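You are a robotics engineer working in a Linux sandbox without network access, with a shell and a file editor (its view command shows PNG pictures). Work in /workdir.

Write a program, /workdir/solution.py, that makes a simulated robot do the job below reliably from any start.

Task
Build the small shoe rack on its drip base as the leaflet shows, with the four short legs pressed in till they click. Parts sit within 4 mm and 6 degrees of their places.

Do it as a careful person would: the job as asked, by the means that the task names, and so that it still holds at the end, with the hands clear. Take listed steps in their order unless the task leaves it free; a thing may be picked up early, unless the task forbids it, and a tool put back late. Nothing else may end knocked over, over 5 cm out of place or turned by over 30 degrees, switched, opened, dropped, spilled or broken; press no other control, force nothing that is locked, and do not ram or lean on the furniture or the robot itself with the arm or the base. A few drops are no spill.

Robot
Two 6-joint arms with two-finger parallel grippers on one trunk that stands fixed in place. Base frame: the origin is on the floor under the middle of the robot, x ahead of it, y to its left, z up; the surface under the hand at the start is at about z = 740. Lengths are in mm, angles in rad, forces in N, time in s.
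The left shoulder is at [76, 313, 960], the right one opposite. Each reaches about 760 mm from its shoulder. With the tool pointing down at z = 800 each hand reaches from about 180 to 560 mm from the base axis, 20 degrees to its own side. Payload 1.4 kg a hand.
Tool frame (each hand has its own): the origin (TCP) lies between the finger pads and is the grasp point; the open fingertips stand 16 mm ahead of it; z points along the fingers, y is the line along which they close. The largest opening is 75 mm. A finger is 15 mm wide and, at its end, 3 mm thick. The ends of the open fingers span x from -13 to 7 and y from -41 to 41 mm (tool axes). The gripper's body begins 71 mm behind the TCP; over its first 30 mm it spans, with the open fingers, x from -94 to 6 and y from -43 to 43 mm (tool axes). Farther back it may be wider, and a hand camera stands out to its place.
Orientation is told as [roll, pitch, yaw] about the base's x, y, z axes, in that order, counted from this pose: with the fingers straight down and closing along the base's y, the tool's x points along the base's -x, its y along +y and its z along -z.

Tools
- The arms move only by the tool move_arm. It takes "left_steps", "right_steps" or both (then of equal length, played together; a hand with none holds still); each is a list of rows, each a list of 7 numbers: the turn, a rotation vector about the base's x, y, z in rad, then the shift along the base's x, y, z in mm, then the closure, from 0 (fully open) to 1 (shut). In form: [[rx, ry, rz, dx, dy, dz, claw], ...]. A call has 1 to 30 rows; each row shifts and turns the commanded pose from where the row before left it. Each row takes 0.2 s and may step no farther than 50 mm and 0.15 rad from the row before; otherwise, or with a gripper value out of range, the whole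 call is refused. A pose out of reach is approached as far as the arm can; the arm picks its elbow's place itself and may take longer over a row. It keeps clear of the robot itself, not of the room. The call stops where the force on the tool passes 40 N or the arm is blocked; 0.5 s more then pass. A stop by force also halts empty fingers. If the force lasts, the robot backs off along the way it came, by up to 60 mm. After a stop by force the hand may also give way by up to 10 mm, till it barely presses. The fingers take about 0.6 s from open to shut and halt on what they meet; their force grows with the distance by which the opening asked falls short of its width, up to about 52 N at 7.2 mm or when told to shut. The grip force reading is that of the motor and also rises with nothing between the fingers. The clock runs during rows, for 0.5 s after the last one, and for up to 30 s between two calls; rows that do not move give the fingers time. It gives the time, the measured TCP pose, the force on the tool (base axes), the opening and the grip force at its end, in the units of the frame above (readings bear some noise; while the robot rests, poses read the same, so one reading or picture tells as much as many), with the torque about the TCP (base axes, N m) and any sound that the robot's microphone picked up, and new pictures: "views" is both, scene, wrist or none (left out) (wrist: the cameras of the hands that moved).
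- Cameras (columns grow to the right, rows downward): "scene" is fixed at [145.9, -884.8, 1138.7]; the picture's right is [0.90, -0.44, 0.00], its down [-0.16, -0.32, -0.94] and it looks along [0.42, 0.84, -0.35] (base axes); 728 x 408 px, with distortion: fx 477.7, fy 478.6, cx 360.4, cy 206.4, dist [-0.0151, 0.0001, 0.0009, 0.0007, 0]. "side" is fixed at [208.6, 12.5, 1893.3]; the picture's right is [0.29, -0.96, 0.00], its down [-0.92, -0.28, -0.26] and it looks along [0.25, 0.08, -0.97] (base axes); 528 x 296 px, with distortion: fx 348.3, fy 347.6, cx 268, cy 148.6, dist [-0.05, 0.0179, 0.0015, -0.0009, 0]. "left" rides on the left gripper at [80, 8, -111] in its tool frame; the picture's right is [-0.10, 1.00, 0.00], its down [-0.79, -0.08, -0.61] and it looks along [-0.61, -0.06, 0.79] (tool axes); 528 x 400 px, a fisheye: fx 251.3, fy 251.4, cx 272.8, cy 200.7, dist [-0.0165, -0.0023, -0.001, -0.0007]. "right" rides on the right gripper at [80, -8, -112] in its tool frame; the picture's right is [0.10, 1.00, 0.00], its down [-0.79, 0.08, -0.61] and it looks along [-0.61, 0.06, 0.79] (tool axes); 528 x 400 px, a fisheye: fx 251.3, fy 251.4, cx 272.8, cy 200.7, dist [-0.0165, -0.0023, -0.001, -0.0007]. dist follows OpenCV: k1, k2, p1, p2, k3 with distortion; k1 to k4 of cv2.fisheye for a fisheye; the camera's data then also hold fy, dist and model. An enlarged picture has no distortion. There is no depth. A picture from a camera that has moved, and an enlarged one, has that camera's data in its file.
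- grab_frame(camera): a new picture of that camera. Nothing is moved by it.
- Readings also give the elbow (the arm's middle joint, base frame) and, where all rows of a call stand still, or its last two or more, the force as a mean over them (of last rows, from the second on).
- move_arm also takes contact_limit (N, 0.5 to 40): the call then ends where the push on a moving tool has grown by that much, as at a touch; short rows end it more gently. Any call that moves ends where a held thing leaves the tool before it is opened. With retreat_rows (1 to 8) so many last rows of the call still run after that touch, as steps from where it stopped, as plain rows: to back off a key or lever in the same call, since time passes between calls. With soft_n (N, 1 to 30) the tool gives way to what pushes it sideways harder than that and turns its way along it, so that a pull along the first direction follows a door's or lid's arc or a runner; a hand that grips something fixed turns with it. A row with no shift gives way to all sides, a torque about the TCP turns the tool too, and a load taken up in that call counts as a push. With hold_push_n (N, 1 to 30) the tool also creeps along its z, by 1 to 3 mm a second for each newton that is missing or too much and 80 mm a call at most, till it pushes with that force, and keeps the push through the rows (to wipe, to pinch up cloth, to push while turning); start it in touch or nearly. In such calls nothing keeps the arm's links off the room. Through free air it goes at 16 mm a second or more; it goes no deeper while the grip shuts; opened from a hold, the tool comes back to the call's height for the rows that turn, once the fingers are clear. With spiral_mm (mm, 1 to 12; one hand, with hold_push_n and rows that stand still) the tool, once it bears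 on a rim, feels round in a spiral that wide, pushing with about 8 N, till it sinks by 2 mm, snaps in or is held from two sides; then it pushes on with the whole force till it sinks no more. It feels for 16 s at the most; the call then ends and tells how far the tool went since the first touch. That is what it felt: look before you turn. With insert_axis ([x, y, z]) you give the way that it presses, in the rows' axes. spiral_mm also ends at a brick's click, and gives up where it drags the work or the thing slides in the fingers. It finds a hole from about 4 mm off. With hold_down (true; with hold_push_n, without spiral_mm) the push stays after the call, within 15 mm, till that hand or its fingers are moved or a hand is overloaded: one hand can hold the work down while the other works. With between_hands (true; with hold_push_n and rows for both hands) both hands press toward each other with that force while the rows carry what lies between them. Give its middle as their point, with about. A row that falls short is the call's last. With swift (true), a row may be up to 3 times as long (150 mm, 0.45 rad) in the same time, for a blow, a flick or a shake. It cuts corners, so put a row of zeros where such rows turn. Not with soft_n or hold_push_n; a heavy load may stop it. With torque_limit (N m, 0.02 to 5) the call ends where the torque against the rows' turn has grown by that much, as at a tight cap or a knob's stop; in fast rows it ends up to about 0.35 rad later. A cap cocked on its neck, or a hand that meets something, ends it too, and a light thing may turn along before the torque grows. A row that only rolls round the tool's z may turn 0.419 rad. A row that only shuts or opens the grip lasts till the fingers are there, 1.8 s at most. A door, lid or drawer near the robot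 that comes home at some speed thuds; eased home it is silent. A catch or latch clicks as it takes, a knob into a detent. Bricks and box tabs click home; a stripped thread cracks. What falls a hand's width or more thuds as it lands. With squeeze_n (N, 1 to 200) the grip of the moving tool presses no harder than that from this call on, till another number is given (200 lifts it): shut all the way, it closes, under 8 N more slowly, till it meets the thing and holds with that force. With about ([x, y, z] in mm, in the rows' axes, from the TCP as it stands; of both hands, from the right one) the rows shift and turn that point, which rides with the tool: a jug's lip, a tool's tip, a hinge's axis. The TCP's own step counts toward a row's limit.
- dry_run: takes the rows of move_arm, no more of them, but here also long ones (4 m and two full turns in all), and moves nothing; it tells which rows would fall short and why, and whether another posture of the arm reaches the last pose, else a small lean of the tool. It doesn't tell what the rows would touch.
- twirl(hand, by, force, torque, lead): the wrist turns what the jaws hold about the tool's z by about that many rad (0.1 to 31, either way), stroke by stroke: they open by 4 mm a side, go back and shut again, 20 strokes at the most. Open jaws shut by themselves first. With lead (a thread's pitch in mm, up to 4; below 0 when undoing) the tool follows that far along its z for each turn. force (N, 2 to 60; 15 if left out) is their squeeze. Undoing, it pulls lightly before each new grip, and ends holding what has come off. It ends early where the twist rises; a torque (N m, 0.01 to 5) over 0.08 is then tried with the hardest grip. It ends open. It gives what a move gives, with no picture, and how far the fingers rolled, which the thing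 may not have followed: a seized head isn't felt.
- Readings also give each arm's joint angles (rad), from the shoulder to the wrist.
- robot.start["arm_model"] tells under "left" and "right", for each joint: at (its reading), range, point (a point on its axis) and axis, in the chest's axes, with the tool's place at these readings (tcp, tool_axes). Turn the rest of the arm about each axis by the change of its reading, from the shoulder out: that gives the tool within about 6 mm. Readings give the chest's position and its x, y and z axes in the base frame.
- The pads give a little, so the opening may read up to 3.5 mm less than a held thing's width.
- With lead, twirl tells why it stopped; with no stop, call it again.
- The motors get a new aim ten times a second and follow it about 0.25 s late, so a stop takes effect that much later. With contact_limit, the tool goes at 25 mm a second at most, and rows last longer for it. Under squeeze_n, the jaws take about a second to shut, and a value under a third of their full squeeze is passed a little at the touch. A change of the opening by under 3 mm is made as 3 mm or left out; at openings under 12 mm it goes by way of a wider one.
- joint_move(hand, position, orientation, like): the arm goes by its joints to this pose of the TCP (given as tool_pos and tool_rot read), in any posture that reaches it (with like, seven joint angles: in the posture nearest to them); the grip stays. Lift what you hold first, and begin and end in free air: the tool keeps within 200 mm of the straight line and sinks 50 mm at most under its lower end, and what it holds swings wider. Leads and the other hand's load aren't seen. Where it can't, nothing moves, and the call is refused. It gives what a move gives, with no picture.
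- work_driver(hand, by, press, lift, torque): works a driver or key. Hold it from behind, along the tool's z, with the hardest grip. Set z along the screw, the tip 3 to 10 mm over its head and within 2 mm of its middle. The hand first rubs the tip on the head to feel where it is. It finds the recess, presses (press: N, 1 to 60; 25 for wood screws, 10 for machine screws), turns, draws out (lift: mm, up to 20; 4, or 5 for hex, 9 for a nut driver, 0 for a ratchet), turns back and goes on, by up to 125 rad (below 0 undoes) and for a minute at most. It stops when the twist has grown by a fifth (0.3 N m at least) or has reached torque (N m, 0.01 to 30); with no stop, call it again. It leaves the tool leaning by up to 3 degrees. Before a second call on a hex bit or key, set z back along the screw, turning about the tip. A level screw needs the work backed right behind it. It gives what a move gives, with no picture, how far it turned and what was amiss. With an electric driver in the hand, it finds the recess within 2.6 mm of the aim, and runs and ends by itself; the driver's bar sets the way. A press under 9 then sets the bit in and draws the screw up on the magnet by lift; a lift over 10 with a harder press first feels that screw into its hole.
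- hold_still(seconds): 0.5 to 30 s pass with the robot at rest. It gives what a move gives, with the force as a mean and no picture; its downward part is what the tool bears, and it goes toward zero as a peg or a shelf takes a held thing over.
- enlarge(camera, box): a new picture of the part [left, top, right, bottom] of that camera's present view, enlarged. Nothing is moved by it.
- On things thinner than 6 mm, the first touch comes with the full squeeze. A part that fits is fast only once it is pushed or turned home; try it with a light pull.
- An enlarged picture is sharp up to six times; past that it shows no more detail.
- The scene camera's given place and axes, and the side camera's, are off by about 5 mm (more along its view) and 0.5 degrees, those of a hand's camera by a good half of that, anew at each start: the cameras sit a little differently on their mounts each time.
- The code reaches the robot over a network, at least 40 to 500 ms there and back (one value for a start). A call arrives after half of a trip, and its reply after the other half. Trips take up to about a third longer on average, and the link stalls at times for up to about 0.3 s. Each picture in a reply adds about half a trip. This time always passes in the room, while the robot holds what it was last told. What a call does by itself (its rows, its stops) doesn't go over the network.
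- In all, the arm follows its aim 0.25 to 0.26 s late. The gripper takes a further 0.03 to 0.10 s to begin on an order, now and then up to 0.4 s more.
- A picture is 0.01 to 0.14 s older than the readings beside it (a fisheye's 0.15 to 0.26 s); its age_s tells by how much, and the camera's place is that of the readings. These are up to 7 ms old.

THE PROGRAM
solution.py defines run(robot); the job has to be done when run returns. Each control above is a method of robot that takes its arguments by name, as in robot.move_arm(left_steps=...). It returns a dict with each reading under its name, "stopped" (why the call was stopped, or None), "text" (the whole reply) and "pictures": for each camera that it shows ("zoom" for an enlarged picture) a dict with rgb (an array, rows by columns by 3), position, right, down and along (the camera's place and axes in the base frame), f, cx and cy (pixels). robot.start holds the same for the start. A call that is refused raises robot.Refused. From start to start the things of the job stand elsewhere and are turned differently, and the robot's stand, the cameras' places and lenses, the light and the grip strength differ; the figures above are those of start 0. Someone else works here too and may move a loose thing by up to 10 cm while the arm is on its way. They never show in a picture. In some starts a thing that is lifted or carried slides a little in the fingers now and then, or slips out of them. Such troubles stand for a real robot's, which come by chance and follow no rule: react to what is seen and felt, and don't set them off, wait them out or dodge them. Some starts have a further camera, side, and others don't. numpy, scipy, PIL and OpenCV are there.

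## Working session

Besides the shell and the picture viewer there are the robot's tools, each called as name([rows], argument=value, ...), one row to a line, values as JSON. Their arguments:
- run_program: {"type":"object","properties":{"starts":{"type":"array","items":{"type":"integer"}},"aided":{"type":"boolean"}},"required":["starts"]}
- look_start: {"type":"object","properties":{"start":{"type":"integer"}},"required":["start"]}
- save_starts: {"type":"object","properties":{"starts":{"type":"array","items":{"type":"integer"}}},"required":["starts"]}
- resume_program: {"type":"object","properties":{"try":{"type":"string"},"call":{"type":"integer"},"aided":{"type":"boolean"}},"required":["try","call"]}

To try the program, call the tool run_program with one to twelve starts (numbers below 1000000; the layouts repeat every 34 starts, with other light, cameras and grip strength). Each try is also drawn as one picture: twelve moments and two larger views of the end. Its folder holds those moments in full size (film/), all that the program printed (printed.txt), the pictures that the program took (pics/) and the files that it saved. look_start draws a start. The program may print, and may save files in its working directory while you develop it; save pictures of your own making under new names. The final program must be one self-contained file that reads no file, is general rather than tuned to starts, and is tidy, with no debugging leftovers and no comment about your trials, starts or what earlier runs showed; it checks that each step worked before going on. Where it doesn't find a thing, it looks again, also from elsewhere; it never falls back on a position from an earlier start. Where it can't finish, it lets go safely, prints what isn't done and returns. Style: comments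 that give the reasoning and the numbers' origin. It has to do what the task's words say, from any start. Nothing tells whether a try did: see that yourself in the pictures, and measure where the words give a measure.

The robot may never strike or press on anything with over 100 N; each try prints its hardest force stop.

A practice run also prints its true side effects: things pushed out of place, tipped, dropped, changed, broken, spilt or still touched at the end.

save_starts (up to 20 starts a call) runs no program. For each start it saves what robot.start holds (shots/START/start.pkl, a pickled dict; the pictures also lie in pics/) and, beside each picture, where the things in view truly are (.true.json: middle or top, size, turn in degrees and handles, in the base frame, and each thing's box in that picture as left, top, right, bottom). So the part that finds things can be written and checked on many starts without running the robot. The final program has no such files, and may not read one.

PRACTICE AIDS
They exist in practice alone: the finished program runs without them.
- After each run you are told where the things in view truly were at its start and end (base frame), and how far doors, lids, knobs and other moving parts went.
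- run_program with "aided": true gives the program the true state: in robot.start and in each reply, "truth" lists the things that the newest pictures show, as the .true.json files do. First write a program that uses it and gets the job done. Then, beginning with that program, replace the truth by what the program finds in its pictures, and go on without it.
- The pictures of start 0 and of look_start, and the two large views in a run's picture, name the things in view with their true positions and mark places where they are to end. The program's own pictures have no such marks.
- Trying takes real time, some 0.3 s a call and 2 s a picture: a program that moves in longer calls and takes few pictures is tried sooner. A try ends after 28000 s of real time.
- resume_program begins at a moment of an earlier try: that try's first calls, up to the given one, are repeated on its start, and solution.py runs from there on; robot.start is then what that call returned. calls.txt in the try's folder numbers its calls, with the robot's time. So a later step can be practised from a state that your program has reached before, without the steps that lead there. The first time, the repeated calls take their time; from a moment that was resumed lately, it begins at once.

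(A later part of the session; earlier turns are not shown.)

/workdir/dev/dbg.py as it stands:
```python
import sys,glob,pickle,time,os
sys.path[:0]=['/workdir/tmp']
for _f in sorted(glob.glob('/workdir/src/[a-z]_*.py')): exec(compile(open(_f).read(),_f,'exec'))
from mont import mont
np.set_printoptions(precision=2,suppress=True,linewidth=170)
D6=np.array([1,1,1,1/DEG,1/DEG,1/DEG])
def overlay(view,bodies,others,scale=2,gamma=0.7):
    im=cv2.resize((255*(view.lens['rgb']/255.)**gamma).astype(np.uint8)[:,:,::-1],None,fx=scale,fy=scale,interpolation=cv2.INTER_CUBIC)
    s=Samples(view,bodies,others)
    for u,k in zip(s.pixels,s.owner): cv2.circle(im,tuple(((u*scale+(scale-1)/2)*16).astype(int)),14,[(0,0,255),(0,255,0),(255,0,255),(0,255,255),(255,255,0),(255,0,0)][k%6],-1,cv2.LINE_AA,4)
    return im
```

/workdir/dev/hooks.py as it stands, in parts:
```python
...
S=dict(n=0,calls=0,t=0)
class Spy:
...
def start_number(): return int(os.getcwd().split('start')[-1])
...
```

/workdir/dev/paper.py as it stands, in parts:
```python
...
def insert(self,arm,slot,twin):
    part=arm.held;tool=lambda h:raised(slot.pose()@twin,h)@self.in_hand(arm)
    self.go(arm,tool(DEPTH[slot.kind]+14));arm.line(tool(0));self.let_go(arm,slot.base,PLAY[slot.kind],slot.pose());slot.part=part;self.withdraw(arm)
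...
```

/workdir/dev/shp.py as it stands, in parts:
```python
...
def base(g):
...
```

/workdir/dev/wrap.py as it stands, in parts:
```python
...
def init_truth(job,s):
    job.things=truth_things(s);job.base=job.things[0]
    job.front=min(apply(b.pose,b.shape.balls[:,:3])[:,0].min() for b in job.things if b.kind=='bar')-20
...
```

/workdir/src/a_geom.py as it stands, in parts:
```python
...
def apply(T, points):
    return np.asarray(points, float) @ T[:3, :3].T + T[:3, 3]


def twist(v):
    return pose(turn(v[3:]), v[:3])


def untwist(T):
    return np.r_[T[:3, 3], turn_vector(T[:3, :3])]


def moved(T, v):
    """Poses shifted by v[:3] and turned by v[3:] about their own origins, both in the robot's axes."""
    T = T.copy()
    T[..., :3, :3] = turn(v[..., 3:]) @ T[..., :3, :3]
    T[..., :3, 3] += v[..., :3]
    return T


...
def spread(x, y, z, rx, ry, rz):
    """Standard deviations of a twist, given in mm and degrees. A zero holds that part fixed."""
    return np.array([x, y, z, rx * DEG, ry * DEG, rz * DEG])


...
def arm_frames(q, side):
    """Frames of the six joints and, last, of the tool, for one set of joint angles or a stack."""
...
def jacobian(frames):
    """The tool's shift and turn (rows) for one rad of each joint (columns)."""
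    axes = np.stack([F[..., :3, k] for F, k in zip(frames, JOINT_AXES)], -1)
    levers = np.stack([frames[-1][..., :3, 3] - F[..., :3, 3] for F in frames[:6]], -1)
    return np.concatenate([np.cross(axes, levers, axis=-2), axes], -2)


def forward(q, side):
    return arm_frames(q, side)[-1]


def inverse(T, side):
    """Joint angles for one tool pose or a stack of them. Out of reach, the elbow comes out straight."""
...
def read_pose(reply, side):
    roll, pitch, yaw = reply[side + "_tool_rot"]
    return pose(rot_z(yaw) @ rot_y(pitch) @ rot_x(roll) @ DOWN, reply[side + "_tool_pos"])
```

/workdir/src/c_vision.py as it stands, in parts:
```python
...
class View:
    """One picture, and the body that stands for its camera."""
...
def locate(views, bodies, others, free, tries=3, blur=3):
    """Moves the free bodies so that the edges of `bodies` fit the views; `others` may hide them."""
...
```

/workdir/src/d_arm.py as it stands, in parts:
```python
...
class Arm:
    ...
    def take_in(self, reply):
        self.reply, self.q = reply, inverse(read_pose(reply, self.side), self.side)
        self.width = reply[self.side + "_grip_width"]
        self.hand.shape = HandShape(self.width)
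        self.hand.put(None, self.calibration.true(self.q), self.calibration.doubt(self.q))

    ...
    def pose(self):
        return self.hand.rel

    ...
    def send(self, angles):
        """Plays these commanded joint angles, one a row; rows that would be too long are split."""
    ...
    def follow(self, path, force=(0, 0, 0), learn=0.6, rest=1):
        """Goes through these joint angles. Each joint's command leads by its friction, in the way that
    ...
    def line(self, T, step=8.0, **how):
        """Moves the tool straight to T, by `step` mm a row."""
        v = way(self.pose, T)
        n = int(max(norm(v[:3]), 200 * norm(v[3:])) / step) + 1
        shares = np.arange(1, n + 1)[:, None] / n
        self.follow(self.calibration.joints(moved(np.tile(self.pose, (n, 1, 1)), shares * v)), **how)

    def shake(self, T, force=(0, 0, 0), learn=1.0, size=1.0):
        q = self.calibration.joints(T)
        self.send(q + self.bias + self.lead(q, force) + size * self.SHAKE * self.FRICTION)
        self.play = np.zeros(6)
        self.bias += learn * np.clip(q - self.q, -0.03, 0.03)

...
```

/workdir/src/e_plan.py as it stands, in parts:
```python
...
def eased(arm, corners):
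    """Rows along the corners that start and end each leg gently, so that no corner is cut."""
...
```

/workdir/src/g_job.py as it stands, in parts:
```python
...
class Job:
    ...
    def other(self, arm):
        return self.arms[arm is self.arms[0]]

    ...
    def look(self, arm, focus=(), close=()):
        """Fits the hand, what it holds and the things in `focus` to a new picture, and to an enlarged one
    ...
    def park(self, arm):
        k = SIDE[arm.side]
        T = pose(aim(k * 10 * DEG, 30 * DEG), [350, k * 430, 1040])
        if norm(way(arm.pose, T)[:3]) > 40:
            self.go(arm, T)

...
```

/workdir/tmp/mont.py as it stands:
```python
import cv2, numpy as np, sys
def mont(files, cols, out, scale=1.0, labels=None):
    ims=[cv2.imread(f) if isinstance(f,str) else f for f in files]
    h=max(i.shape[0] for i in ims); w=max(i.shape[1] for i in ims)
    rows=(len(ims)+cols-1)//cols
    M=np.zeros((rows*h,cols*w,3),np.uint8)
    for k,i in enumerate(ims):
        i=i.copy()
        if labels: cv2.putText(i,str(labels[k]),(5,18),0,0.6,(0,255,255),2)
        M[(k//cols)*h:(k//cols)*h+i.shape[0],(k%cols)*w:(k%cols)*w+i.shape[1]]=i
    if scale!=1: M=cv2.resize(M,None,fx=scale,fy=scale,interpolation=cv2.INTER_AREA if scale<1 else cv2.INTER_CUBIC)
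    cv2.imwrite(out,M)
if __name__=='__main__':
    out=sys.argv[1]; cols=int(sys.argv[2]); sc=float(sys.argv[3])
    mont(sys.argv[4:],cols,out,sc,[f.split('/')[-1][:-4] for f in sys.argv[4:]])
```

```bash
cd /workdir && cat runs/017_start7/printed.txt | cut -c1-260 | grep -v "^ *$"
```

```text
0 [-0.2 -1.7 6.1 5.5 2.7 -0.1] | [-1.1 0.3 -0.1 -2.5 -0.3 0.1] | [ 3.1 2.9 -1.3 -2.5 -4.8 -3.1] | [ 3.  1. -2.7 0.8 -1.9 -0.7] | [ 1.8 1.3 -1.7 -3.3 12.5 3.2] [-0.9 -2.8 -0.7]
1 [-1.  0.8 0.7 -3.2 3.6 -1.6] | [ 2.9 0.4 -0.6 -3.5 -2.9 -1.1] | [0.9 3.4 2.5 4.4 5.2 2.2] | [ 1.  3.3 -2.9 -3.1 5.  2.3] | [ 1.6 -0.1 1.4 1.8 4.1 3.2] [-0.3 -1.2 -0.2]
2 [ 1.  0.4 0.6 -1.2 -4.4 -1.3] | [ 1.2 -2.3 5.5 4.2 -0.3 0.9] | [-0.1 2.2 -2.1 -4.2 1.2 -1. ] | [ 0.2  0.8 -10.8 -11.3  1.9  2.6] | [ 0.1 -1.2 -0.5 -4.  2.9 2.6] [-0.6 -0.3  0.2]
3 [ 0.7 3.5 11.6 5.5 -1.5 -0.9] | [ 0.4 -2.9 -3.5 2.8 0.8 2.3] | [-0.2 -1.9 4.8 -0.3 -1.2 -1.1] | [ 0.9 -6.8 -15.3 -12.9  3.8  2.3] | [0.5 1.6 3.9 1.9 4.4 0.7] [-0.6 -0.8 -0.3]
4 [ 0.  0.9 1.3 -0.2 0.3 -4.4] | [ 0.8 1.7 1.8 3.8 -2.8 0.7] | [ 1.6 4. -4.1 -3.8 -0.6 3.7] | [ 1.3 2.2 -1.7 -3.2 -0.5 3.9] | [ 2.1 4.3 -5.5 -6.9 -0.4 4.7] [-0.4 -0.4 -0.3]
5 [ 2.9 6. -0.9 2.1 -6.8 -1.1] | [1.8 2.3 3.2 1.2 1.6 0.7] | [ 1. -0.4 -4.2 -8.1 -1.7 -1.3] | [1.2 5.9 1.4 2.4 5.1 3. ] | [ 0.9 1.9 -0.2 1.4 4.7 2.1] [ 0.3 -1.  -0.3]
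6 [ 1.  1.3 -0.6 3.6 -2.7 -0.7] | [ 0.9 0.2 1.4 -2.4 -5.3 -5.1] | [-1.4 -2.  1.7 1.8 3.4 1.4] | [-0.6 -0.7 -0. -0.9 3.7 6.5] | [ 0.7 1. -1.4 -2.3 2.1 6.2] [-0.  -0.4 -0.2]
7 [-1.2 4.  4.6 4.8 3.  1.2] | [ 0.6 -4.7 -7.6 -7.4 -1.4 -1. ] | [ -0.5 -9.1 -11.1 -7.  0.  -2.3] | [ 1.9 -2.5 3.9 -0.8 -0.9 -1.1] | [1.6 1.6 0.4 1.3 2.1 5.4] [-0.  -1.   0.7]
8 [ 0.3 5.1 -2.6 -2.6 -3.7 -0.3] | [-1.7 3.  3.8 8.2 10.8 3.9] | [ 0.8 -0.9 -3. -3.7 4.5 -0.6] | [ 1. -3.8 5.7 1.1 4.4 -0.7] | [ 2.4 1.7 -2. -2.1 5.5 0.4] [-0.5 -1.7 -0.2]
9 [-0.7 -0.6 -0.4 2. -2.3 -5. ] | [-0.4 2.6 -3.1 -4.8 5.9 7.8] | [ 0.1 1.1 -3. -4.6 1.1 4.4] | [ 2.4 -2.  4.1 6.  2.6 3.2] | [ 1.9 -0.8 5.  3.2 2.5 5. ] [-0.6 -1.1 -1. ]
10 [-0.4 -2.8 3.1 1.6 2.2 0.4] | [ 0.3 -1.9 -1.1 -3.5 -2.5 -0.3] | [ 2.4 1.7 -1.5 1.6 -4.7 -2.2] | [ 2.5 6. -3.5 -3.1 2.3 -0.5] | [ 2.7 5.4 -1.1 -5.5 1.9 -1.3] [-1.4 -1.5 -3.2]
11 [ 1.3 1.6 4.  0.2 -1.3 4.4] | [ 3.9 2.4 -4.8 -6.1 -7.4 -2.5] | [-0.6 -1.6 2.8 3.6 9.1 2.8] | [ 2.3 -1.3 0.5 1.8 8.6 2. ] | [-0.4 -1.2 2.4 2.1 9.7 4.6] [-0.2 -1.3  0. ]
12 [-1.4 3.9 -3. -6.4 0.8 4.8] | [ 0.4 -1.5 -7.8 -6.2 2. -1.1] | [-0.7 -2.5 5.  5.9 1.3 -2.8] | [ 1.5 3.2 -1.9 2. -1.8 -2.4] | [ 3. -0.7 11.3 9.1 3.5 5.4] [-1.3 -1.9 -2.8]
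13 [ 0.7 4.1 0.5 -2.4 -0.3 -0.5] | [-0.7 -1.6 5.9 3.  0.1 6.1] | [ 0.3 -5.1 -3.5 -0.9 -2.7 2.2] | [ 0.2 -3.3 5.3 5.8 5.1 2.8] | [ 0.7 4.1 -1.3 -1.4 4.5 1.8] [-0.3 -1.  -1.7]
```

```bash
cd /workdir && cat > solution.py <<'EOF'
import sys;sys.path.insert(0,'/workdir/dev')
from hooks import *
def run(robot):
  try:
    arm=Arm(robot,'left');F=Arm.FRICTION
    T=pose(aim(-.2,.7),[560,200,950]);q0=inverse(T,'left')
    arm.follow(eased(arm,[arm.q,q0]),rest=2);c=inverse(arm.command,'left')
    def J(r):
        j=np.array(r['left_joint angles']);return np.array([-j[0],j[1],j[3],j[4],j[5]-np.pi/2,j[6]])
    j0=J(arm.reply);q1=arm.q;print(j0,q1,arm.reply['left_joint angles'],arm.reply['left_tool_pos'],arm.reply['left_tool_rot'])
    def show(tag): print(tag,((arm.q-q1)*1000).round(1),((J(arm.reply)-j0)*1000).round(1),(way(forward(q1,'left'),forward(arm.q,'left'))*D6).round(2))
    for k in range(4): arm.send([c,c]);show('still')
    for k in range(3): arm.take_in(robot.hold_still(seconds=1));show('hold ')
    for k in range(1,9): d=c+[.0015*k,0,0,0,0,0];arm.send([d,d]);show(f'j1 +{1.5*k}')
    for k in range(1,7): arm.send([d+[0,.003*k,0,0,0,0]]*2);show(f'j2 +{3*k}')
  except Exception: traceback.print_exc(file=sys.stdout)
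EOF
```

```text
(no output)
```

run_program(starts=[7], aided=true)

```text
start 7: the program ran to its end; ended at 31 s after 22 calls; force stops 0; side effects: none; picture: runs/018_start7/film.png
truly, at the start (base frame, mm): drip base middle [626.0, 29.0, 754.0], turned 84.0 degrees; long post middle [607.0, 430.0, 811.0], turned -81.0 degrees; long post middle [614.0, 384.0, 811.0], turned -81.0 degrees; long post middle [621.0, 338.0, 811.0], turned -81.0 degrees; long post middle [628.0, 292.0, 811.0], turned -81.0 degrees; side bar middle [459.0, 35.0, 762.0], turned -9.0 degrees; side bar middle [317.0, -106.0, 762.0], turned 168.0 degrees; shelf rod middle [530.0, -274.0, 763.0], turned 12.0 degrees; shelf rod middle [538.0, -311.0, 763.0], turned 12.0 degrees; shelf rod middle [546.0, -348.0, 763.0], turned 12.0 degrees; side bar middle [371.0, 253.0, 762.0], turned -180.0 degrees; side bar middle [392.0, -88.0, 762.0], turned 12.0 degrees; shelf rod middle [554.0, -386.0, 763.0], turned 12.0 degrees; shelf rod middle [561.0, -423.0, 763.0], turned 12.0 degrees; shelf rod middle [569.0, -460.0, 763.0], turned 12.0 degrees; hoop handle middle [494.0, 342.0, 784.0], turned 9.0 degrees
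truly, at the end (base frame, mm): drip base middle [626.0, 29.0, 754.0], turned 84.0 degrees; long post middle [607.0, 430.0, 811.0], turned -81.0 degrees; long post middle [614.0, 384.0, 811.0], turned -81.0 degrees; long post middle [621.0, 338.0, 811.0], turned -81.0 degrees; long post middle [628.0, 292.0, 811.0], turned -81.0 degrees; side bar middle [459.0, 35.0, 762.0], turned -9.0 degrees; side bar middle [317.0, -106.0, 762.0], turned 168.0 degrees; shelf rod middle [530.0, -274.0, 763.0], turned 12.0 degrees; shelf rod middle [538.0, -311.0, 763.0], turned 12.0 degrees; shelf rod middle [546.0, -348.0, 763.0], turned 12.0 degrees; side bar middle [371.0, 253.0, 762.0], turned -180.0 degrees; side bar middle [392.0, -88.0, 762.0], turned 12.0 degrees; shelf rod middle [554.0, -386.0, 763.0], turned 12.0 degrees; shelf rod middle [561.0, -423.0, 763.0], turned 12.0 degrees; shelf rod middle [569.0, -460.0, 763.0], turned 12.0 degrees; hoop handle middle [494.0, 342.0, 784.0], turned 9.0 degrees
[-0.2   0.47  1.48  0.5  -0.01 -0.  ] [-0.2   0.47  1.48  0.51 -0.01 -0.  ] [0.195, 0.468, 0.0, 1.482, 0.504, 1.562, -0.002] [557.6, 200.2, 947.5] [-0.007, -0.687, -0.197]
still [-0.2  0.1  0.2 -0.3  0.1  0.2] [0. 0. 0. 0. 0. 0.] [-0.  -0.1 -0.1  0.   0.  -0. ]
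still [ 0.3 -0.1  1.  -0.9 -2.2 -0.2] [0. 0. 0. 0. 0. 0.] [-0.1  -0.2  -0.2  -0.09  0.02 -0.07]
still [ 0.3 -0.1  1.3 -1.2 -2.2 -0.2] [0. 0. 0. 0. 0. 0.] [-0.1  -0.2  -0.3  -0.09  0.02 -0.07]
still [ 0.   0.1  1.5 -1.6 -2.  -0. ] [0. 0. 0. 0. 0. 0.] [-0.1  -0.3  -0.4  -0.09  0.02 -0.07]
hold  [-0.2  0.2  1.7 -1.9 -1.9  0.1] [0. 1. 0. 0. 0. 0.] [-0.1  -0.4  -0.5  -0.09  0.02 -0.07]
hold  [-0.9  0.2  2.6 -2.7 -1.4  0.7] [0. 1. 0. 0. 0. 0.] [-0.2  -0.7  -0.7  -0.09  0.02 -0.07]
hold  [-1.1  0.3  2.8 -3.1 -1.3  0.9] [0. 1. 0. 0. 0. 0.] [-0.2  -0.8  -0.8  -0.09  0.02 -0.07]
j1 +1.5 [-0.1  1.9  2.4 -3.2 -1.9  0.1] [0. 1. 0. 0. 0. 0.] [-0.   -0.4  -1.4  -0.08  0.07 -0.07]
j1 +3.0 [ 0.1  1.8  2.5 -3.3 -2.1 -0.1] [0. 1. 0. 0. 0. 0.] [-0.   -0.3  -1.4  -0.08  0.07 -0.07]
j1 +4.5 [-0.4  2.1  3.2 -9.3  0.3  0.3] [ 0.  3.  0. -7.  2.  0.] [ 1.1  -0.4  -1.1  -0.04 -0.22 -0.  ]
j1 +6.0 [ 0.7  1.8  4.1 -9.9 -0.5 -0.5] [ 0.  3.  2. -7.  0.  0.] [ 1.1   0.1  -1.2  -0.04 -0.22  0.  ]
j1 +7.5 [  1.8   2.2   3.9 -10.1  -0.5  -0.6] [ 1.  3.  2. -7.  0.  0.] [ 1.3   0.6  -1.3  -0.04 -0.22  0.06]
j1 +9.0 [  3.1   2.9   4.1 -11.   -1.3   4.5] [ 3.  3.  2. -8.  0.  5.] [ 1.5   0.9  -1.6  -0.26 -0.18  0.33]
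j1 +10.5 [  5.    3.1   3.7 -10.9  -2.8   3.9] [  3.   3.   2. -10.   0.   5.] [ 1.7   1.6  -1.6  -0.3  -0.17  0.35]
j1 +12.0 [  4.9   2.8   4.6 -11.5  -2.8   3.9] [  3.   3.   3. -10.   0.   5.] [ 1.6   1.6  -1.7  -0.3  -0.17  0.35]
j2 +3 [  5.2   2.8   6.4 -15.2  -1.9   3.7] [  5.   3.   5. -14.   0.   5.] [ 2.    1.8  -1.9  -0.28 -0.3   0.39]
j2 +6 [  4.2   2.3   9.6 -17.9  -1.3   4.5] [  5.   3.   5. -14.   0.   5.] [ 1.7   1.4  -2.5  -0.28 -0.3   0.39]
j2 +9 [  4.2   2.7   9.3 -18.1  -1.3   4.5] [  5.   5.   5. -14.   0.   5.] [ 1.8   1.4  -2.6  -0.28 -0.3   0.39]
j2 +12 [  4.1  11.    9.5 -17.6  -1.3   4.6] [  3.  12.   5. -14.   0.   5.] [ 1.5   1.4  -6.8  -0.18  0.21  0.39]
j2 +15 [  4.1  11.    9.5 -17.6  -1.3   4.6] [  3.  12.   5. -14.   0.   5.] [ 1.5   1.4  -6.8  -0.18  0.21  0.39]
j2 +18 [  3.3  12.6  14.2 -21.9  -2.1   3.6] [  3.  14.  10. -17.   0.   5.] [ 1.1   1.   -8.8  -0.16  0.32  0.28]
```

```bash
cd /workdir && cat > solution.py <<'EOF'
import sys;sys.path.insert(0,'/workdir/dev')
from hooks import *
def run(robot):
  try:
    job=Job(Spy(robot));init_truth(job,start_number());arm=job.arms[0];rng=np.random.default_rng(0);log=[]
    for a in job.arms: job.look(a)
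    job.park(job.arms[1])
    c=apply(job.base.pose,[[x,y,28] for x in(-155,155) for y in (-70,70)]);c=c[np.argmax(c[:,1]-c[:,0])]
    T=pose(aim(-.4,.45),c+[25,-10,45]);job.go(arm,T);job.look(arm,[job.base]);job.look(arm,[job.base])
    things=[b for b in job.things if len(b.shape.edges)];true=arm.pose.copy();q0=arm.q.copy();cal=arm.calibration
    for k in range(36):
        if k%3==0: arm.line(moved(T,np.r_[rng.normal(0,4,3),0,0,0]));G=arm.pose
        elif k%3==1: arm.shake(G)
        else: arm.take_in(robot.hold_still(seconds=3))
        r=arm.reply;pic=robot.grab_frame(camera='left')['pictures']['left']
        arm.hand.sigma=spread(3,3,3,1,1,1);v=View(pic,arm.eye)
        locate([v],things,things+[a.hand for a in job.arms],[arm.hand])
        log.append((arm.pose.copy(),read_pose(r,'left'),np.array(r['left_joint angles']),inverse(arm.command,'left'),pic['position']))
    pickle.dump(log,open('log.pkl','wb'))
  except Exception: traceback.print_exc(file=sys.stdout)
  print(' '*2600)
EOF
cat > dev/t15.py <<'EOF'
from dbg import *
for f in sys.argv[1:]:
    L=pickle.load(open(f,'rb'))
    J=lambda j:np.array([-j[0],j[1],j[3],j[4],j[5]-np.pi/2,j[6]])
    A=np.array([way(r,t)*D6 for t,r,j,c,p in L]);B=np.array([way(forward(J(j),'left'),t)*D6 for t,r,j,c,p in L])
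    print('pose reading',A.std(0),np.diff(A,axis=0).std(0));print('joint reading',B.std(0),np.diff(B,axis=0).std(0));print('mix',((A+B)/2).std(0),'diff',(A-B).std(0),(A-B).mean(0))
    for k in range(0,12): print(k%3,(A-A.mean(0))[k].round(2),(B-B.mean(0))[k].round(2),(way(L[k-1][0],L[k][0])*D6).round(1) if k%3==2 else '')
EOF
```

```text
(no output)
```

run_program(starts=[7], aided=true)

```text
start 7: the program ran to its end; ended at 133 s after 78 calls; force stops 0; side effects: none; picture: runs/019_start7/film.png
truly, at the start (base frame, mm): drip base middle [626.0, 29.0, 754.0], turned 84.0 degrees; long post middle [607.0, 430.0, 811.0], turned -81.0 degrees; long post middle [614.0, 384.0, 811.0], turned -81.0 degrees; long post middle [621.0, 338.0, 811.0], turned -81.0 degrees; long post middle [628.0, 292.0, 811.0], turned -81.0 degrees; side bar middle [459.0, 35.0, 762.0], turned -9.0 degrees; side bar middle [317.0, -106.0, 762.0], turned 168.0 degrees; shelf rod middle [530.0, -274.0, 763.0], turned 12.0 degrees; shelf rod middle [538.0, -311.0, 763.0], turned 12.0 degrees; shelf rod middle [546.0, -348.0, 763.0], turned 12.0 degrees; side bar middle [371.0, 253.0, 762.0], turned -180.0 degrees; side bar middle [392.0, -88.0, 762.0], turned 12.0 degrees; shelf rod middle [554.0, -386.0, 763.0], turned 12.0 degrees; shelf rod middle [561.0, -423.0, 763.0], turned 12.0 degrees; shelf rod middle [569.0, -460.0, 763.0], turned 12.0 degrees; hoop handle middle [494.0, 342.0, 784.0], turned 9.0 degrees
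truly, at the end (base frame, mm): drip base middle [626.0, 29.0, 754.0], turned 84.0 degrees; long post middle [607.0, 430.0, 811.0], turned -81.0 degrees; long post middle [614.0, 384.0, 811.0], turned -81.0 degrees; long post middle [621.0, 338.0, 811.0], turned -81.0 degrees; long post middle [628.0, 292.0, 811.0], turned -81.0 degrees; side bar middle [459.0, 35.0, 762.0], turned -9.0 degrees; side bar middle [317.0, -106.0, 762.0], turned 168.0 degrees; shelf rod middle [530.0, -274.0, 763.0], turned 12.0 degrees; shelf rod middle [538.0, -311.0, 763.0], turned 12.0 degrees; shelf rod middle [546.0, -348.0, 763.0], turned 12.0 degrees; side bar middle [371.0, 253.0, 762.0], turned -180.0 degrees; side bar middle [392.0, -88.0, 762.0], turned 12.0 degrees; shelf rod middle [554.0, -386.0, 763.0], turned 12.0 degrees; shelf rod middle [561.0, -423.0, 763.0], turned 12.0 degrees; shelf rod middle [569.0, -460.0, 763.0], turned 12.0 degrees; hoop handle middle [494.0, 342.0, 784.0], turned 9.0 degrees
```

```bash
cd /workdir/dev && python3 t15.py ../runs/019_start7/log.pkl
```

```text
pose reading [0.25 0.87 0.44 0.2  0.11 0.13] [0.31 1.18 0.45 0.15 0.11 0.11]
joint reading [0.31 1.06 0.51 0.21 0.12 0.13] [0.45 1.51 0.71 0.17 0.11 0.12]
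mix [0.26 0.95 0.44 0.21 0.11 0.13] diff [0.25 0.32 0.4  0.04 0.06 0.05] [ 0.04 -0.06  0.06 -0.01  0.    0.02]
0 [-0.05  0.31 -1.33  0.68 -0.29  0.47] [ 0.12  0.35 -0.59  0.74 -0.32  0.47] 
1 [-0.1  -1.23 -0.34  0.7  -0.29  0.3 ] [-0.12 -1.07 -0.57  0.76 -0.24  0.31] 
2 [-0.24 -0.15 -0.11  0.08 -0.03  0.05] [ 0.12  0.05  0.26  0.04 -0.08  0.05] [ 0.1  0.4  0.8 -0.6  0.1 -0.3]
0 [-0.2   1.24 -0.8  -0.19  0.01  0.01] [ 0.01  1.44 -0.88 -0.24  0.04  0.03] 
1 [-0.1   0.13 -0.27 -0.01  0.03 -0.03] [ 0.22  0.43  0.36 -0.04  0.01  0.  ] 
2 [ 0.08  0.4  -0.21 -0.01  0.1  -0.01] [-0.17  0.45  0.    0.04  0.04  0.02] [ 0.2 -0.1  0.3  0.1 -0.1  0. ]
0 [ 0.04 -1.77  0.19  0.01  0.11 -0.17] [ 0.19 -1.61  0.96  0.07  0.05 -0.11] 
1 [ 0.21 -0.39 -0.18  0.    0.19  0.03] [-0.01 -0.84 -0.69  0.04  0.27 -0.02] 
2 [ 0.26 -0.3  -0.47  0.17  0.2   0.1 ] [ 0.51 -1.08 -0.24  0.18  0.16  0.06] [-0.  -0.1 -0.2  0.2 -0.   0.1]
0 [-0.31  1.01 -0.38  0.   -0.04 -0.  ] [-0.38  1.33 -0.74  0.02  0.02  0.09] 
1 [-0.05 -0.03  0.16  0.   -0.01 -0.06] [ 0.21 -0.37  0.68 -0.02 -0.17 -0.07] 
2 [-0.09 -0.07  0.11 -0.   -0.08 -0.07] [-0.13 -0.35 -0.22  0.   -0.13 -0.08] [-0.  -0.   0.1 -0.  -0.1 -0. ]
```

```bash
cd /workdir/dev && cat > t15.py <<'EOF'
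from dbg import *
L=pickle.load(open(sys.argv[1],'rb'))
Q=np.array([inverse(r,'left') for t,r,j,c,p in L]);C=np.array([l[3] for l in L])
M=np.mean([untwist(inv(r)@t) for t,r,j,c,p in L[3:]],0)
Tq=np.array([inverse(t@inv(twist(M)),'left') for t,r,j,c,p in L])
for k in range(3,len(L)): print(k%3,'res',((Tq-Q)[k]*1000).round(1),'moved',((Q[k]-Q[k-1])*1000).round(0),'lead',((C[k]-Q[k])*1000).round(0))
EOF
python3 t15.py ../runs/019_start7/log.pkl
```

```text
0 res [ 2.8 -2.   7.5 -6.2 -2.9 -1.6] moved [-7. -4. -3. -2.  7.  9.] lead [ -5. -27.  11. -16.   7.   9.]
1 res [-0.2  0.3  0.7 -0.6  0.7 -0.7] moved [ 0. -1.  4. -4. -1.  2.] lead [ -2. -10.  -3.  -2.   2.   0.]
2 res [ 0.5  1.9 -2.8  2.4  0.3 -0.9] moved [-1. -2.  4. -4.  2.  0.] lead [-1. -8. -6.  2.  0. -0.]
0 res [-3.2  3.5 -7.6  5.7  0.3  0.9] moved [ 13.   3. -23.  -8.  -7. -17.] lead [  5.  18. -18.   3.  -8.  -5.]
1 res [-0.7  4.9 -9.2  7.3  0.5  1.9] moved [ -1.   5. -10.   7.  -1.   1.] lead [ 1. -6.  3. -2.  2.  1.]
2 res [ -1.5   6.1 -10.5   8.    4.    2.4] moved [-0. -0.  0.  0.  0.  0.] lead [ 1. -5.  3. -2.  2.  0.]
0 res [ 1.2 -2.5  6.9 -5.1  0.9 -1.9] moved [ -9. -28.  80. -21.   9.  17.] lead [ -6. -25.   9. -12.   5.   7.]
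1 res [-0.6 -0.3  0.3 -0.1  1.2 -1. ] moved [ 1. -5.  9. -9. -0.  1.] lead [-2. -5. -8.  5. -0. -1.]
2 res [-0.7 -1.6  3.2 -3.   1.3 -1.1] moved [ 0. -0. -0.  1.  0.  0.] lead [-2. -4. -8.  5. -0. -1.]
0 res [ 1.2  0.8 -0.6  1.7  3.1 -0.3] moved [ -2. -12.  36. -28.  -7.  -6.] lead [ -5. -21.  -1.  -2.  -5.  -6.]
1 res [-2.6 -1.2  4.1 -2.5  3.5 -0.7] moved [ 2.  1. -1. -1.  1.  2.] lead [-4. -7. -7.  6.  1. -1.]
2 res [ 0.4 -1.6  2.1 -0.2  0.7 -1.7] moved [-3. -0.  2. -2.  1.  1.] lead [-1. -7. -9.  7. -0. -2.]
0 res [ 1.6 -2.3  0.8 -0.3 -2.6 -0.7] moved [  1.   4. -63.  34.   3.  -2.] lead [ -1.  23. -16.  18.   6.   1.]
1 res [ 1.3 -0.2  0.2 -0.3 -0.6 -0.9] moved [-2.  9.  0.  3.  1. -2.] lead [-2. -6. -8.  6. -1.  1.]
2 res [ 0.9 -0.6  1.4 -1.5 -1.1 -0.4] moved [ 1.  0. -2.  2. -0. -1.] lead [-2. -6. -6.  4. -1.  1.]
0 res [-3.1 -2.5  3.5 -4.7  0.6  1.7] moved [ 14.  11. -32.  18. -11. -11.] lead [  4.  18. -13.  12.  -6.  -4.]
1 res [ 0.4  0.4 -2.4  2.1 -5.9 -0.3] moved [-0.  4. -1.  8. -1.  2.] lead [-0. -3. -4. -3.  2. -0.]
2 res [-0.3 -1.   1.3 -0.8 -3.9  0.1] moved [ 0. -1. -0. -1. -0. -0.] lead [-1. -2. -4. -1.  2.  0.]
0 res [ 3.3 -2.5  2.9 -2.9 -2.1  0.5] moved [ -8.  22. -46.  14.  15.   8.] lead [ -5.  20. -13.  11.   3.   9.]
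1 res [ 3.4  0.6 -1.5 -0.  -4.4  0.3] moved [ 1.  3.  1.  2. -3. -1.] lead [-2. -0. -6. -1.  1.  3.]
2 res [ 2.8  0.8 -1.9  0.4 -3.   0.3] moved [ 0. -1.  2. -3. -0.  0.] lead [-2.  1. -8.  2.  2.  2.]
0 res [-2.7  1.4 -3.   3.3  1.8  1.1] moved [  4.   2.  33. -27.  -7.  -1.] lead [ 1. -4. -3.  2. -4. -2.]
1 res [ -1.4   5.3 -10.3   9.    3.2   0.5] moved [-2.  6. -1.  2.  4.  4.] lead [ 0. -6. -8.  3. -1. -2.]
2 res [-2.   4.7 -8.5  7.3  3.5  1.2] moved [ 1.  1. -4.  3. -0. -1.] lead [-1. -7. -4.  0. -1. -1.]
0 res [ 2.  -0.8  4.  -3.6 -0.3 -0.8] moved [ -4. -40.  47. -10.   2.   1.] lead [ -6. -23.   7.  -7.   5.   8.]
1 res [ 0.2 -2.3  4.9 -4.2  1.3  0.2] moved [ 1. -5.  0. -1. -5. -0.] lead [-2. -3. -4.  2.  4.  0.]
2 res [-0.8 -1.4  3.5 -3.2  3.1  1.1] moved [ 0.  0. -2.  2. -0. -0.] lead [-2. -3. -2.  0.  4.  1.]
0 res [ 1.6 -1.8  3.5 -2.8  0.1 -0.9] moved [ -2.   0.  20. -17.   9.   5.] lead [-5. -4.  0.  1.  7.  4.]
1 res [ 0.4 -1.9  3.4 -2.1 -0.6  0.5] moved [-0.  3. -5.  4.  0. -4.] lead [-1. -6. -1.  2.  1.  3.]
2 res [ 0.9 -1.7  3.5 -2.7 -1.  -0.3] moved [-1. -1.  2. -1.  0.  1.] lead [-1. -5. -3.  2.  1.  2.]
0 res [-3.1 -0.4 -3.1  3.7  0.6  0.4] moved [  5.   7. -43.  24.  -6.   0.] lead [  6.  23. -23.  18.  -8.  -9.]
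1 res [-1.1 -0.3  0.5 -1.5 -1.2  0.7] moved [-1.  3. -7. 11. -1. -1.] lead [ 1.  1. -2. -3.  1.  1.]
2 res [-1.  -0.  -0.3 -0.6 -1.   0.5] moved [ 0. -2.  3. -3. -1. -0.] lead [ 1.  2. -5. -0.  3.  1.]
```

```bash
cd /workdir && cat > solution.py <<'EOF'
import sys;sys.path.insert(0,'/workdir/dev')
from hooks import *
S['keep']=0
def run(robot):
  out=[]
  try:
    job=Job(Spy(robot));init_truth(job,start_number())
    for a in job.arms: job.look(a)
    for arm in job.arms:
      k=SIDE[arm.side];job.park(job.other(arm))
      c=apply(job.base.pose,[[x,y,28] for x in(-155,155) for y in (-70,70)]);c=c[np.argmax(k*c[:,1]-c[:,0])]
      T=pose(aim(-.4*k,.3),c+[45,-20*k,65]);job.go(arm,T);job.look(arm,[job.base]);job.look(arm,[job.base])
      things=[b for b in job.things if len(b.shape.edges)];q0=arm.q.copy();R=[]
      for n in range(10):
        s=np.array([1,1,1,1,1,1])*(-1)**n*(1 if n<6 else 0)
        if n<6: arm.follow([q0-s*d for d in (.02,.02,.015,.01,.005,0)],rest=2)
        else:
            arm.follow([q0+(-1)**n*np.array([.02,0,0,0,.02,.02])]*2,learn=0)
            a=np.outer(Arm.SHAKE[:,0],[7.5,13,-8.5,7,7.5,7])/1000;arm.send(q0+arm.bias+a);arm.play=np.zeros(6)
        pic=robot.grab_frame(camera=arm.side)['pictures'][arm.side]
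        arm.hand.sigma=spread(3,3,3,1,1,1);v=View(pic,arm.eye);locate([v],things,things+[a.hand for a in job.arms],[arm.hand])
        R.append(way(forward(arm.q,arm.side),arm.pose))
      R=np.array(R);J=jacobian(arm_frames(q0,arm.side));R=R-R[:6].mean(0);Q=R@np.linalg.inv(J).T*1000
      out.append(f"{arm.side} half {((Q[0:6:2].mean(0)-Q[1:6:2].mean(0))/2).round(1)} mm {((R[0:6:2].mean(0)-R[1:6:2].mean(0))/2*D6).round(1)} j1 {Q[:,0].round(1)}")
  except Exception: traceback.print_exc(file=sys.stdout)
  print(' '*2600+'\n'.join(out))
EOF
```

```text
(no output)
```

run_program(starts=[1,5,38], aided=true)

```text
start 1: the program ran to its end; ended at 93 s after 58 calls; force stops 0; side effects: none; picture: runs/020_start1/film.png
truly, at the start (base frame, mm): drip base middle [512.0, 48.0, 754.0], turned -90.0 degrees; long post middle [551.0, 430.0, 811.0], turned -108.0 degrees; long post middle [537.0, 386.0, 811.0], turned -108.0 degrees; long post middle [523.0, 341.0, 811.0], turned -108.0 degrees; long post middle [509.0, 297.0, 811.0], turned -108.0 degrees; side bar middle [301.0, 145.0, 762.0], turned -175.0 degrees; side bar middle [289.0, -35.0, 762.0], turned -173.0 degrees; shelf rod middle [480.0, -183.0, 763.0], turned -3.0 degrees; shelf rod middle [478.0, -221.0, 763.0], turned -3.0 degrees; shelf rod middle [476.0, -259.0, 763.0], turned -3.0 degrees; side bar middle [386.0, 157.0, 762.0], turned -177.0 degrees; side bar middle [369.0, -23.0, 762.0], turned 6.0 degrees; shelf rod middle [475.0, -297.0, 763.0], turned -3.0 degrees; shelf rod middle [473.0, -335.0, 763.0], turned -3.0 degrees; shelf rod middle [471.0, -373.0, 763.0], turned -3.0 degrees; hoop handle middle [411.0, 402.0, 784.0], turned -18.0 degrees
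truly, at the end (base frame, mm): drip base middle [512.0, 48.0, 754.0], turned -90.0 degrees; long post middle [551.0, 430.0, 811.0], turned -108.0 degrees; long post middle [537.0, 386.0, 811.0], turned -108.0 degrees; long post middle [523.0, 341.0, 811.0], turned -108.0 degrees; long post middle [509.0, 297.0, 811.0], turned -108.0 degrees; side bar middle [301.0, 145.0, 762.0], turned -175.0 degrees; side bar middle [289.0, -35.0, 762.0], turned -173.0 degrees; shelf rod middle [480.0, -183.0, 763.0], turned -3.0 degrees; shelf rod middle [478.0, -221.0, 763.0], turned -3.0 degrees; shelf rod middle [476.0, -259.0, 763.0], turned -3.0 degrees; side bar middle [386.0, 157.0, 762.0], turned -177.0 degrees; side bar middle [369.0, -23.0, 762.0], turned 6.0 degrees; shelf rod middle [475.0, -297.0, 763.0], turned -3.0 degrees; shelf rod middle [473.0, -335.0, 763.0], turned -3.0 degrees; shelf rod middle [471.0, -373.0, 763.0], turned -3.0 degrees; hoop handle middle [411.0, 402.0, 784.0], turned -18.0 degrees
                                                                                                                                                                                                                                                                                                                                                                                                                                                                                                                                                                                                                                                                                                                                                                                                                                                                                                                                                                                                                                                                                                                                                                                                                                                                                                                                                                                                                           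                                                                                                                                                                                                                                                                                                                                                                                                                                                                                                                                                                                                                                                                                                                                                                                                                                                                                                left half [-2.1 -1.2  0.8 -1.5 -2.9 -1.2] mm [-0.1 -1.4  0.3 -0.2 -0.1 -0.2] j1 [-3.4  2.6 -1.7  1.8 -1.1  1.8 -2.4 -1.6  0.8  1.5]
right half [-2.6 -1.5  0.2 -0.3 -2.1 -1.1] mm [ 0.9 -1.3  0.6 -0.  -0.1 -0.2] j1 [-3.4  2.9 -2.6  2.5 -1.8  2.4  1.9 -0.4 -3.  -0.2]

start 5: the program ran to its end; ended at 88 s after 58 calls; force stops 0; side effects: none; picture: runs/020_start5/film.png
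truly, at the start (base frame, mm): drip base middle [517.0, -72.0, 754.0], turned -88.0 degrees; long post middle [489.0, 355.0, 811.0], turned -91.0 degrees; long post middle [488.0, 309.0, 811.0], turned -91.0 degrees; long post middle [487.0, 262.0, 811.0], turned -91.0 degrees; long post middle [486.0, 215.0, 811.0], turned -91.0 degrees; side bar middle [269.0, 41.0, 762.0], turned 6.0 degrees; side bar middle [296.0, -151.0, 762.0], turned 6.0 degrees; shelf rod middle [562.0, -341.0, 763.0], turned -18.0 degrees; shelf rod middle [551.0, -377.0, 763.0], turned -18.0 degrees; shelf rod middle [539.0, -413.0, 763.0], turned -18.0 degrees; side bar middle [353.0, 45.0, 762.0], turned -163.0 degrees; side bar middle [366.0, -187.0, 762.0], turned 11.0 degrees; shelf rod middle [527.0, -449.0, 763.0], turned -18.0 degrees; shelf rod middle [516.0, -485.0, 763.0], turned -18.0 degrees; shelf rod middle [504.0, -521.0, 763.0], turned -18.0 degrees; hoop handle middle [362.0, 288.0, 784.0], turned -1.0 degrees
truly, at the end (base frame, mm): drip base middle [517.0, -72.0, 754.0], turned -88.0 degrees; long post middle [489.0, 355.0, 811.0], turned -91.0 degrees; long post middle [488.0, 309.0, 811.0], turned -91.0 degrees; long post middle [487.0, 262.0, 811.0], turned -91.0 degrees; long post middle [486.0, 215.0, 811.0], turned -91.0 degrees; side bar middle [269.0, 41.0, 762.0], turned 6.0 degrees; side bar middle [296.0, -151.0, 762.0], turned 6.0 degrees; shelf rod middle [562.0, -341.0, 763.0], turned -18.0 degrees; shelf rod middle [551.0, -377.0, 763.0], turned -18.0 degrees; shelf rod middle [539.0, -413.0, 763.0], turned -18.0 degrees; side bar middle [353.0, 45.0, 762.0], turned -163.0 degrees; side bar middle [366.0, -187.0, 762.0], turned 11.0 degrees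; shelf rod middle [527.0, -449.0, 763.0], turned -18.0 degrees; shelf rod middle [516.0, -485.0, 763.0], turned -18.0 degrees; shelf rod middle [504.0, -521.0, 763.0], turned -18.0 degrees; hoop handle middle [362.0, 288.0, 784.0], turned -1.0 degrees
                                                                                                                                                                                                                                                                                                                                                                                                                                                                                                                                                                                                                                                                                                                                                                                                                                                                                                                                                                                                                                                                                                                                                                                                                                                                                                                                                                                                                                                                                                                                                                                                                                                                                                                                                                                                                                                                                                                                                                                                                                                                                                                                                                                                                                   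                                                                                  left half [ -4.4 -18.1  26.4 -21.9   2.9   0.5] mm [-1.4 -1.1  2.  -0.3 -0.7 -0.2] j1 [-4.4  4.3 -4.5  4.3 -4.2  4.6  2.   2.4  1.6  3. ]
right half [-2.6 -0.2  0.2 -0.9 -1.5 -1.2] mm [ 0.4 -1.3  0.1 -0.1 -0.1 -0.2] j1 [-1.9  2.1 -2.8  3.4 -3.1  2.3  0.9 -0.  -0.1 -1.7]

start 38: the program ran to its end; ended at 84 s after 58 calls; force stops 0; side effects: none; picture: runs/020_start38/film.png
truly, at the start (base frame, mm): drip base middle [501.0, -18.0, 754.0], turned -88.0 degrees; long post middle [493.0, 399.0, 811.0], turned -73.0 degrees; long post middle [506.0, 355.0, 811.0], turned -73.0 degrees; long post middle [519.0, 310.0, 811.0], turned -73.0 degrees; long post middle [533.0, 265.0, 811.0], turned -73.0 degrees; side bar middle [279.0, 38.0, 762.0], turned 165.0 degrees; side bar middle [300.0, -146.0, 762.0], turned -174.0 degrees; shelf rod middle [517.0, -293.0, 763.0], turned -12.0 degrees; shelf rod middle [509.0, -330.0, 763.0], turned -12.0 degrees; shelf rod middle [501.0, -368.0, 763.0], turned -12.0 degrees; side bar middle [339.0, 49.0, 762.0], turned 180.0 degrees; side bar middle [361.0, -154.0, 762.0], turned -4.0 degrees; shelf rod middle [493.0, -405.0, 763.0], turned -12.0 degrees; shelf rod middle [485.0, -442.0, 763.0], turned -12.0 degrees; shelf rod middle [477.0, -479.0, 763.0], turned -12.0 degrees; hoop handle middle [393.0, 297.0, 784.0], turned 17.0 degrees
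truly, at the end (base frame, mm): drip base middle [501.0, -18.0, 754.0], turned -88.0 degrees; long post middle [493.0, 399.0, 811.0], turned -73.0 degrees; long post middle [506.0, 355.0, 811.0], turned -73.0 degrees; long post middle [519.0, 310.0, 811.0], turned -73.0 degrees; long post middle [533.0, 265.0, 811.0], turned -73.0 degrees; side bar middle [279.0, 38.0, 762.0], turned 165.0 degrees; side bar middle [300.0, -146.0, 762.0], turned -174.0 degrees; shelf rod middle [517.0, -293.0, 763.0], turned -12.0 degrees; shelf rod middle [509.0, -330.0, 763.0], turned -12.0 degrees; shelf rod middle [501.0, -368.0, 763.0], turned -12.0 degrees; side bar middle [339.0, 49.0, 762.0], turned 180.0 degrees; side bar middle [361.0, -154.0, 762.0], turned -4.0 degrees; shelf rod middle [493.0, -405.0, 763.0], turned -12.0 degrees; shelf rod middle [485.0, -442.0, 763.0], turned -12.0 degrees; shelf rod middle [477.0, -479.0, 763.0], turned -12.0 degrees; hoop handle middle [393.0, 297.0, 784.0], turned 17.0 degrees
                                                                                                                                                                                                                                                                                                                                                                                                                                                                                                                                                                                                                                                                                                                                                                                                                                                                                                                                                                                                                                                                                                                                                                                                                                                                                                                                                                                                                          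                                                                                                                                                                                                                                                                                                                                                                                                                                                                                                                                                                                                                                                                                                                                                                                                                                                                                                 left half [-3.4 -1.4  0.  -0.2  0.7  0. ] mm [-0.4 -1.4  0.6  0.  -0.1 -0.2] j1 [-2.7  3.3 -4.8  3.4 -2.7  3.4 -3.1  6.7  6.4 -1.9]
right half [-2.8 -0.8 -1.4  1.7 -1.8 -0.1] mm [ 0.7 -1.4  0.7 -0.1 -0.1 -0.2] j1 [-2.9  2.8 -2.6  3.1 -3.   2.6 -0.9  1.6 -0.2 -0.5]
```

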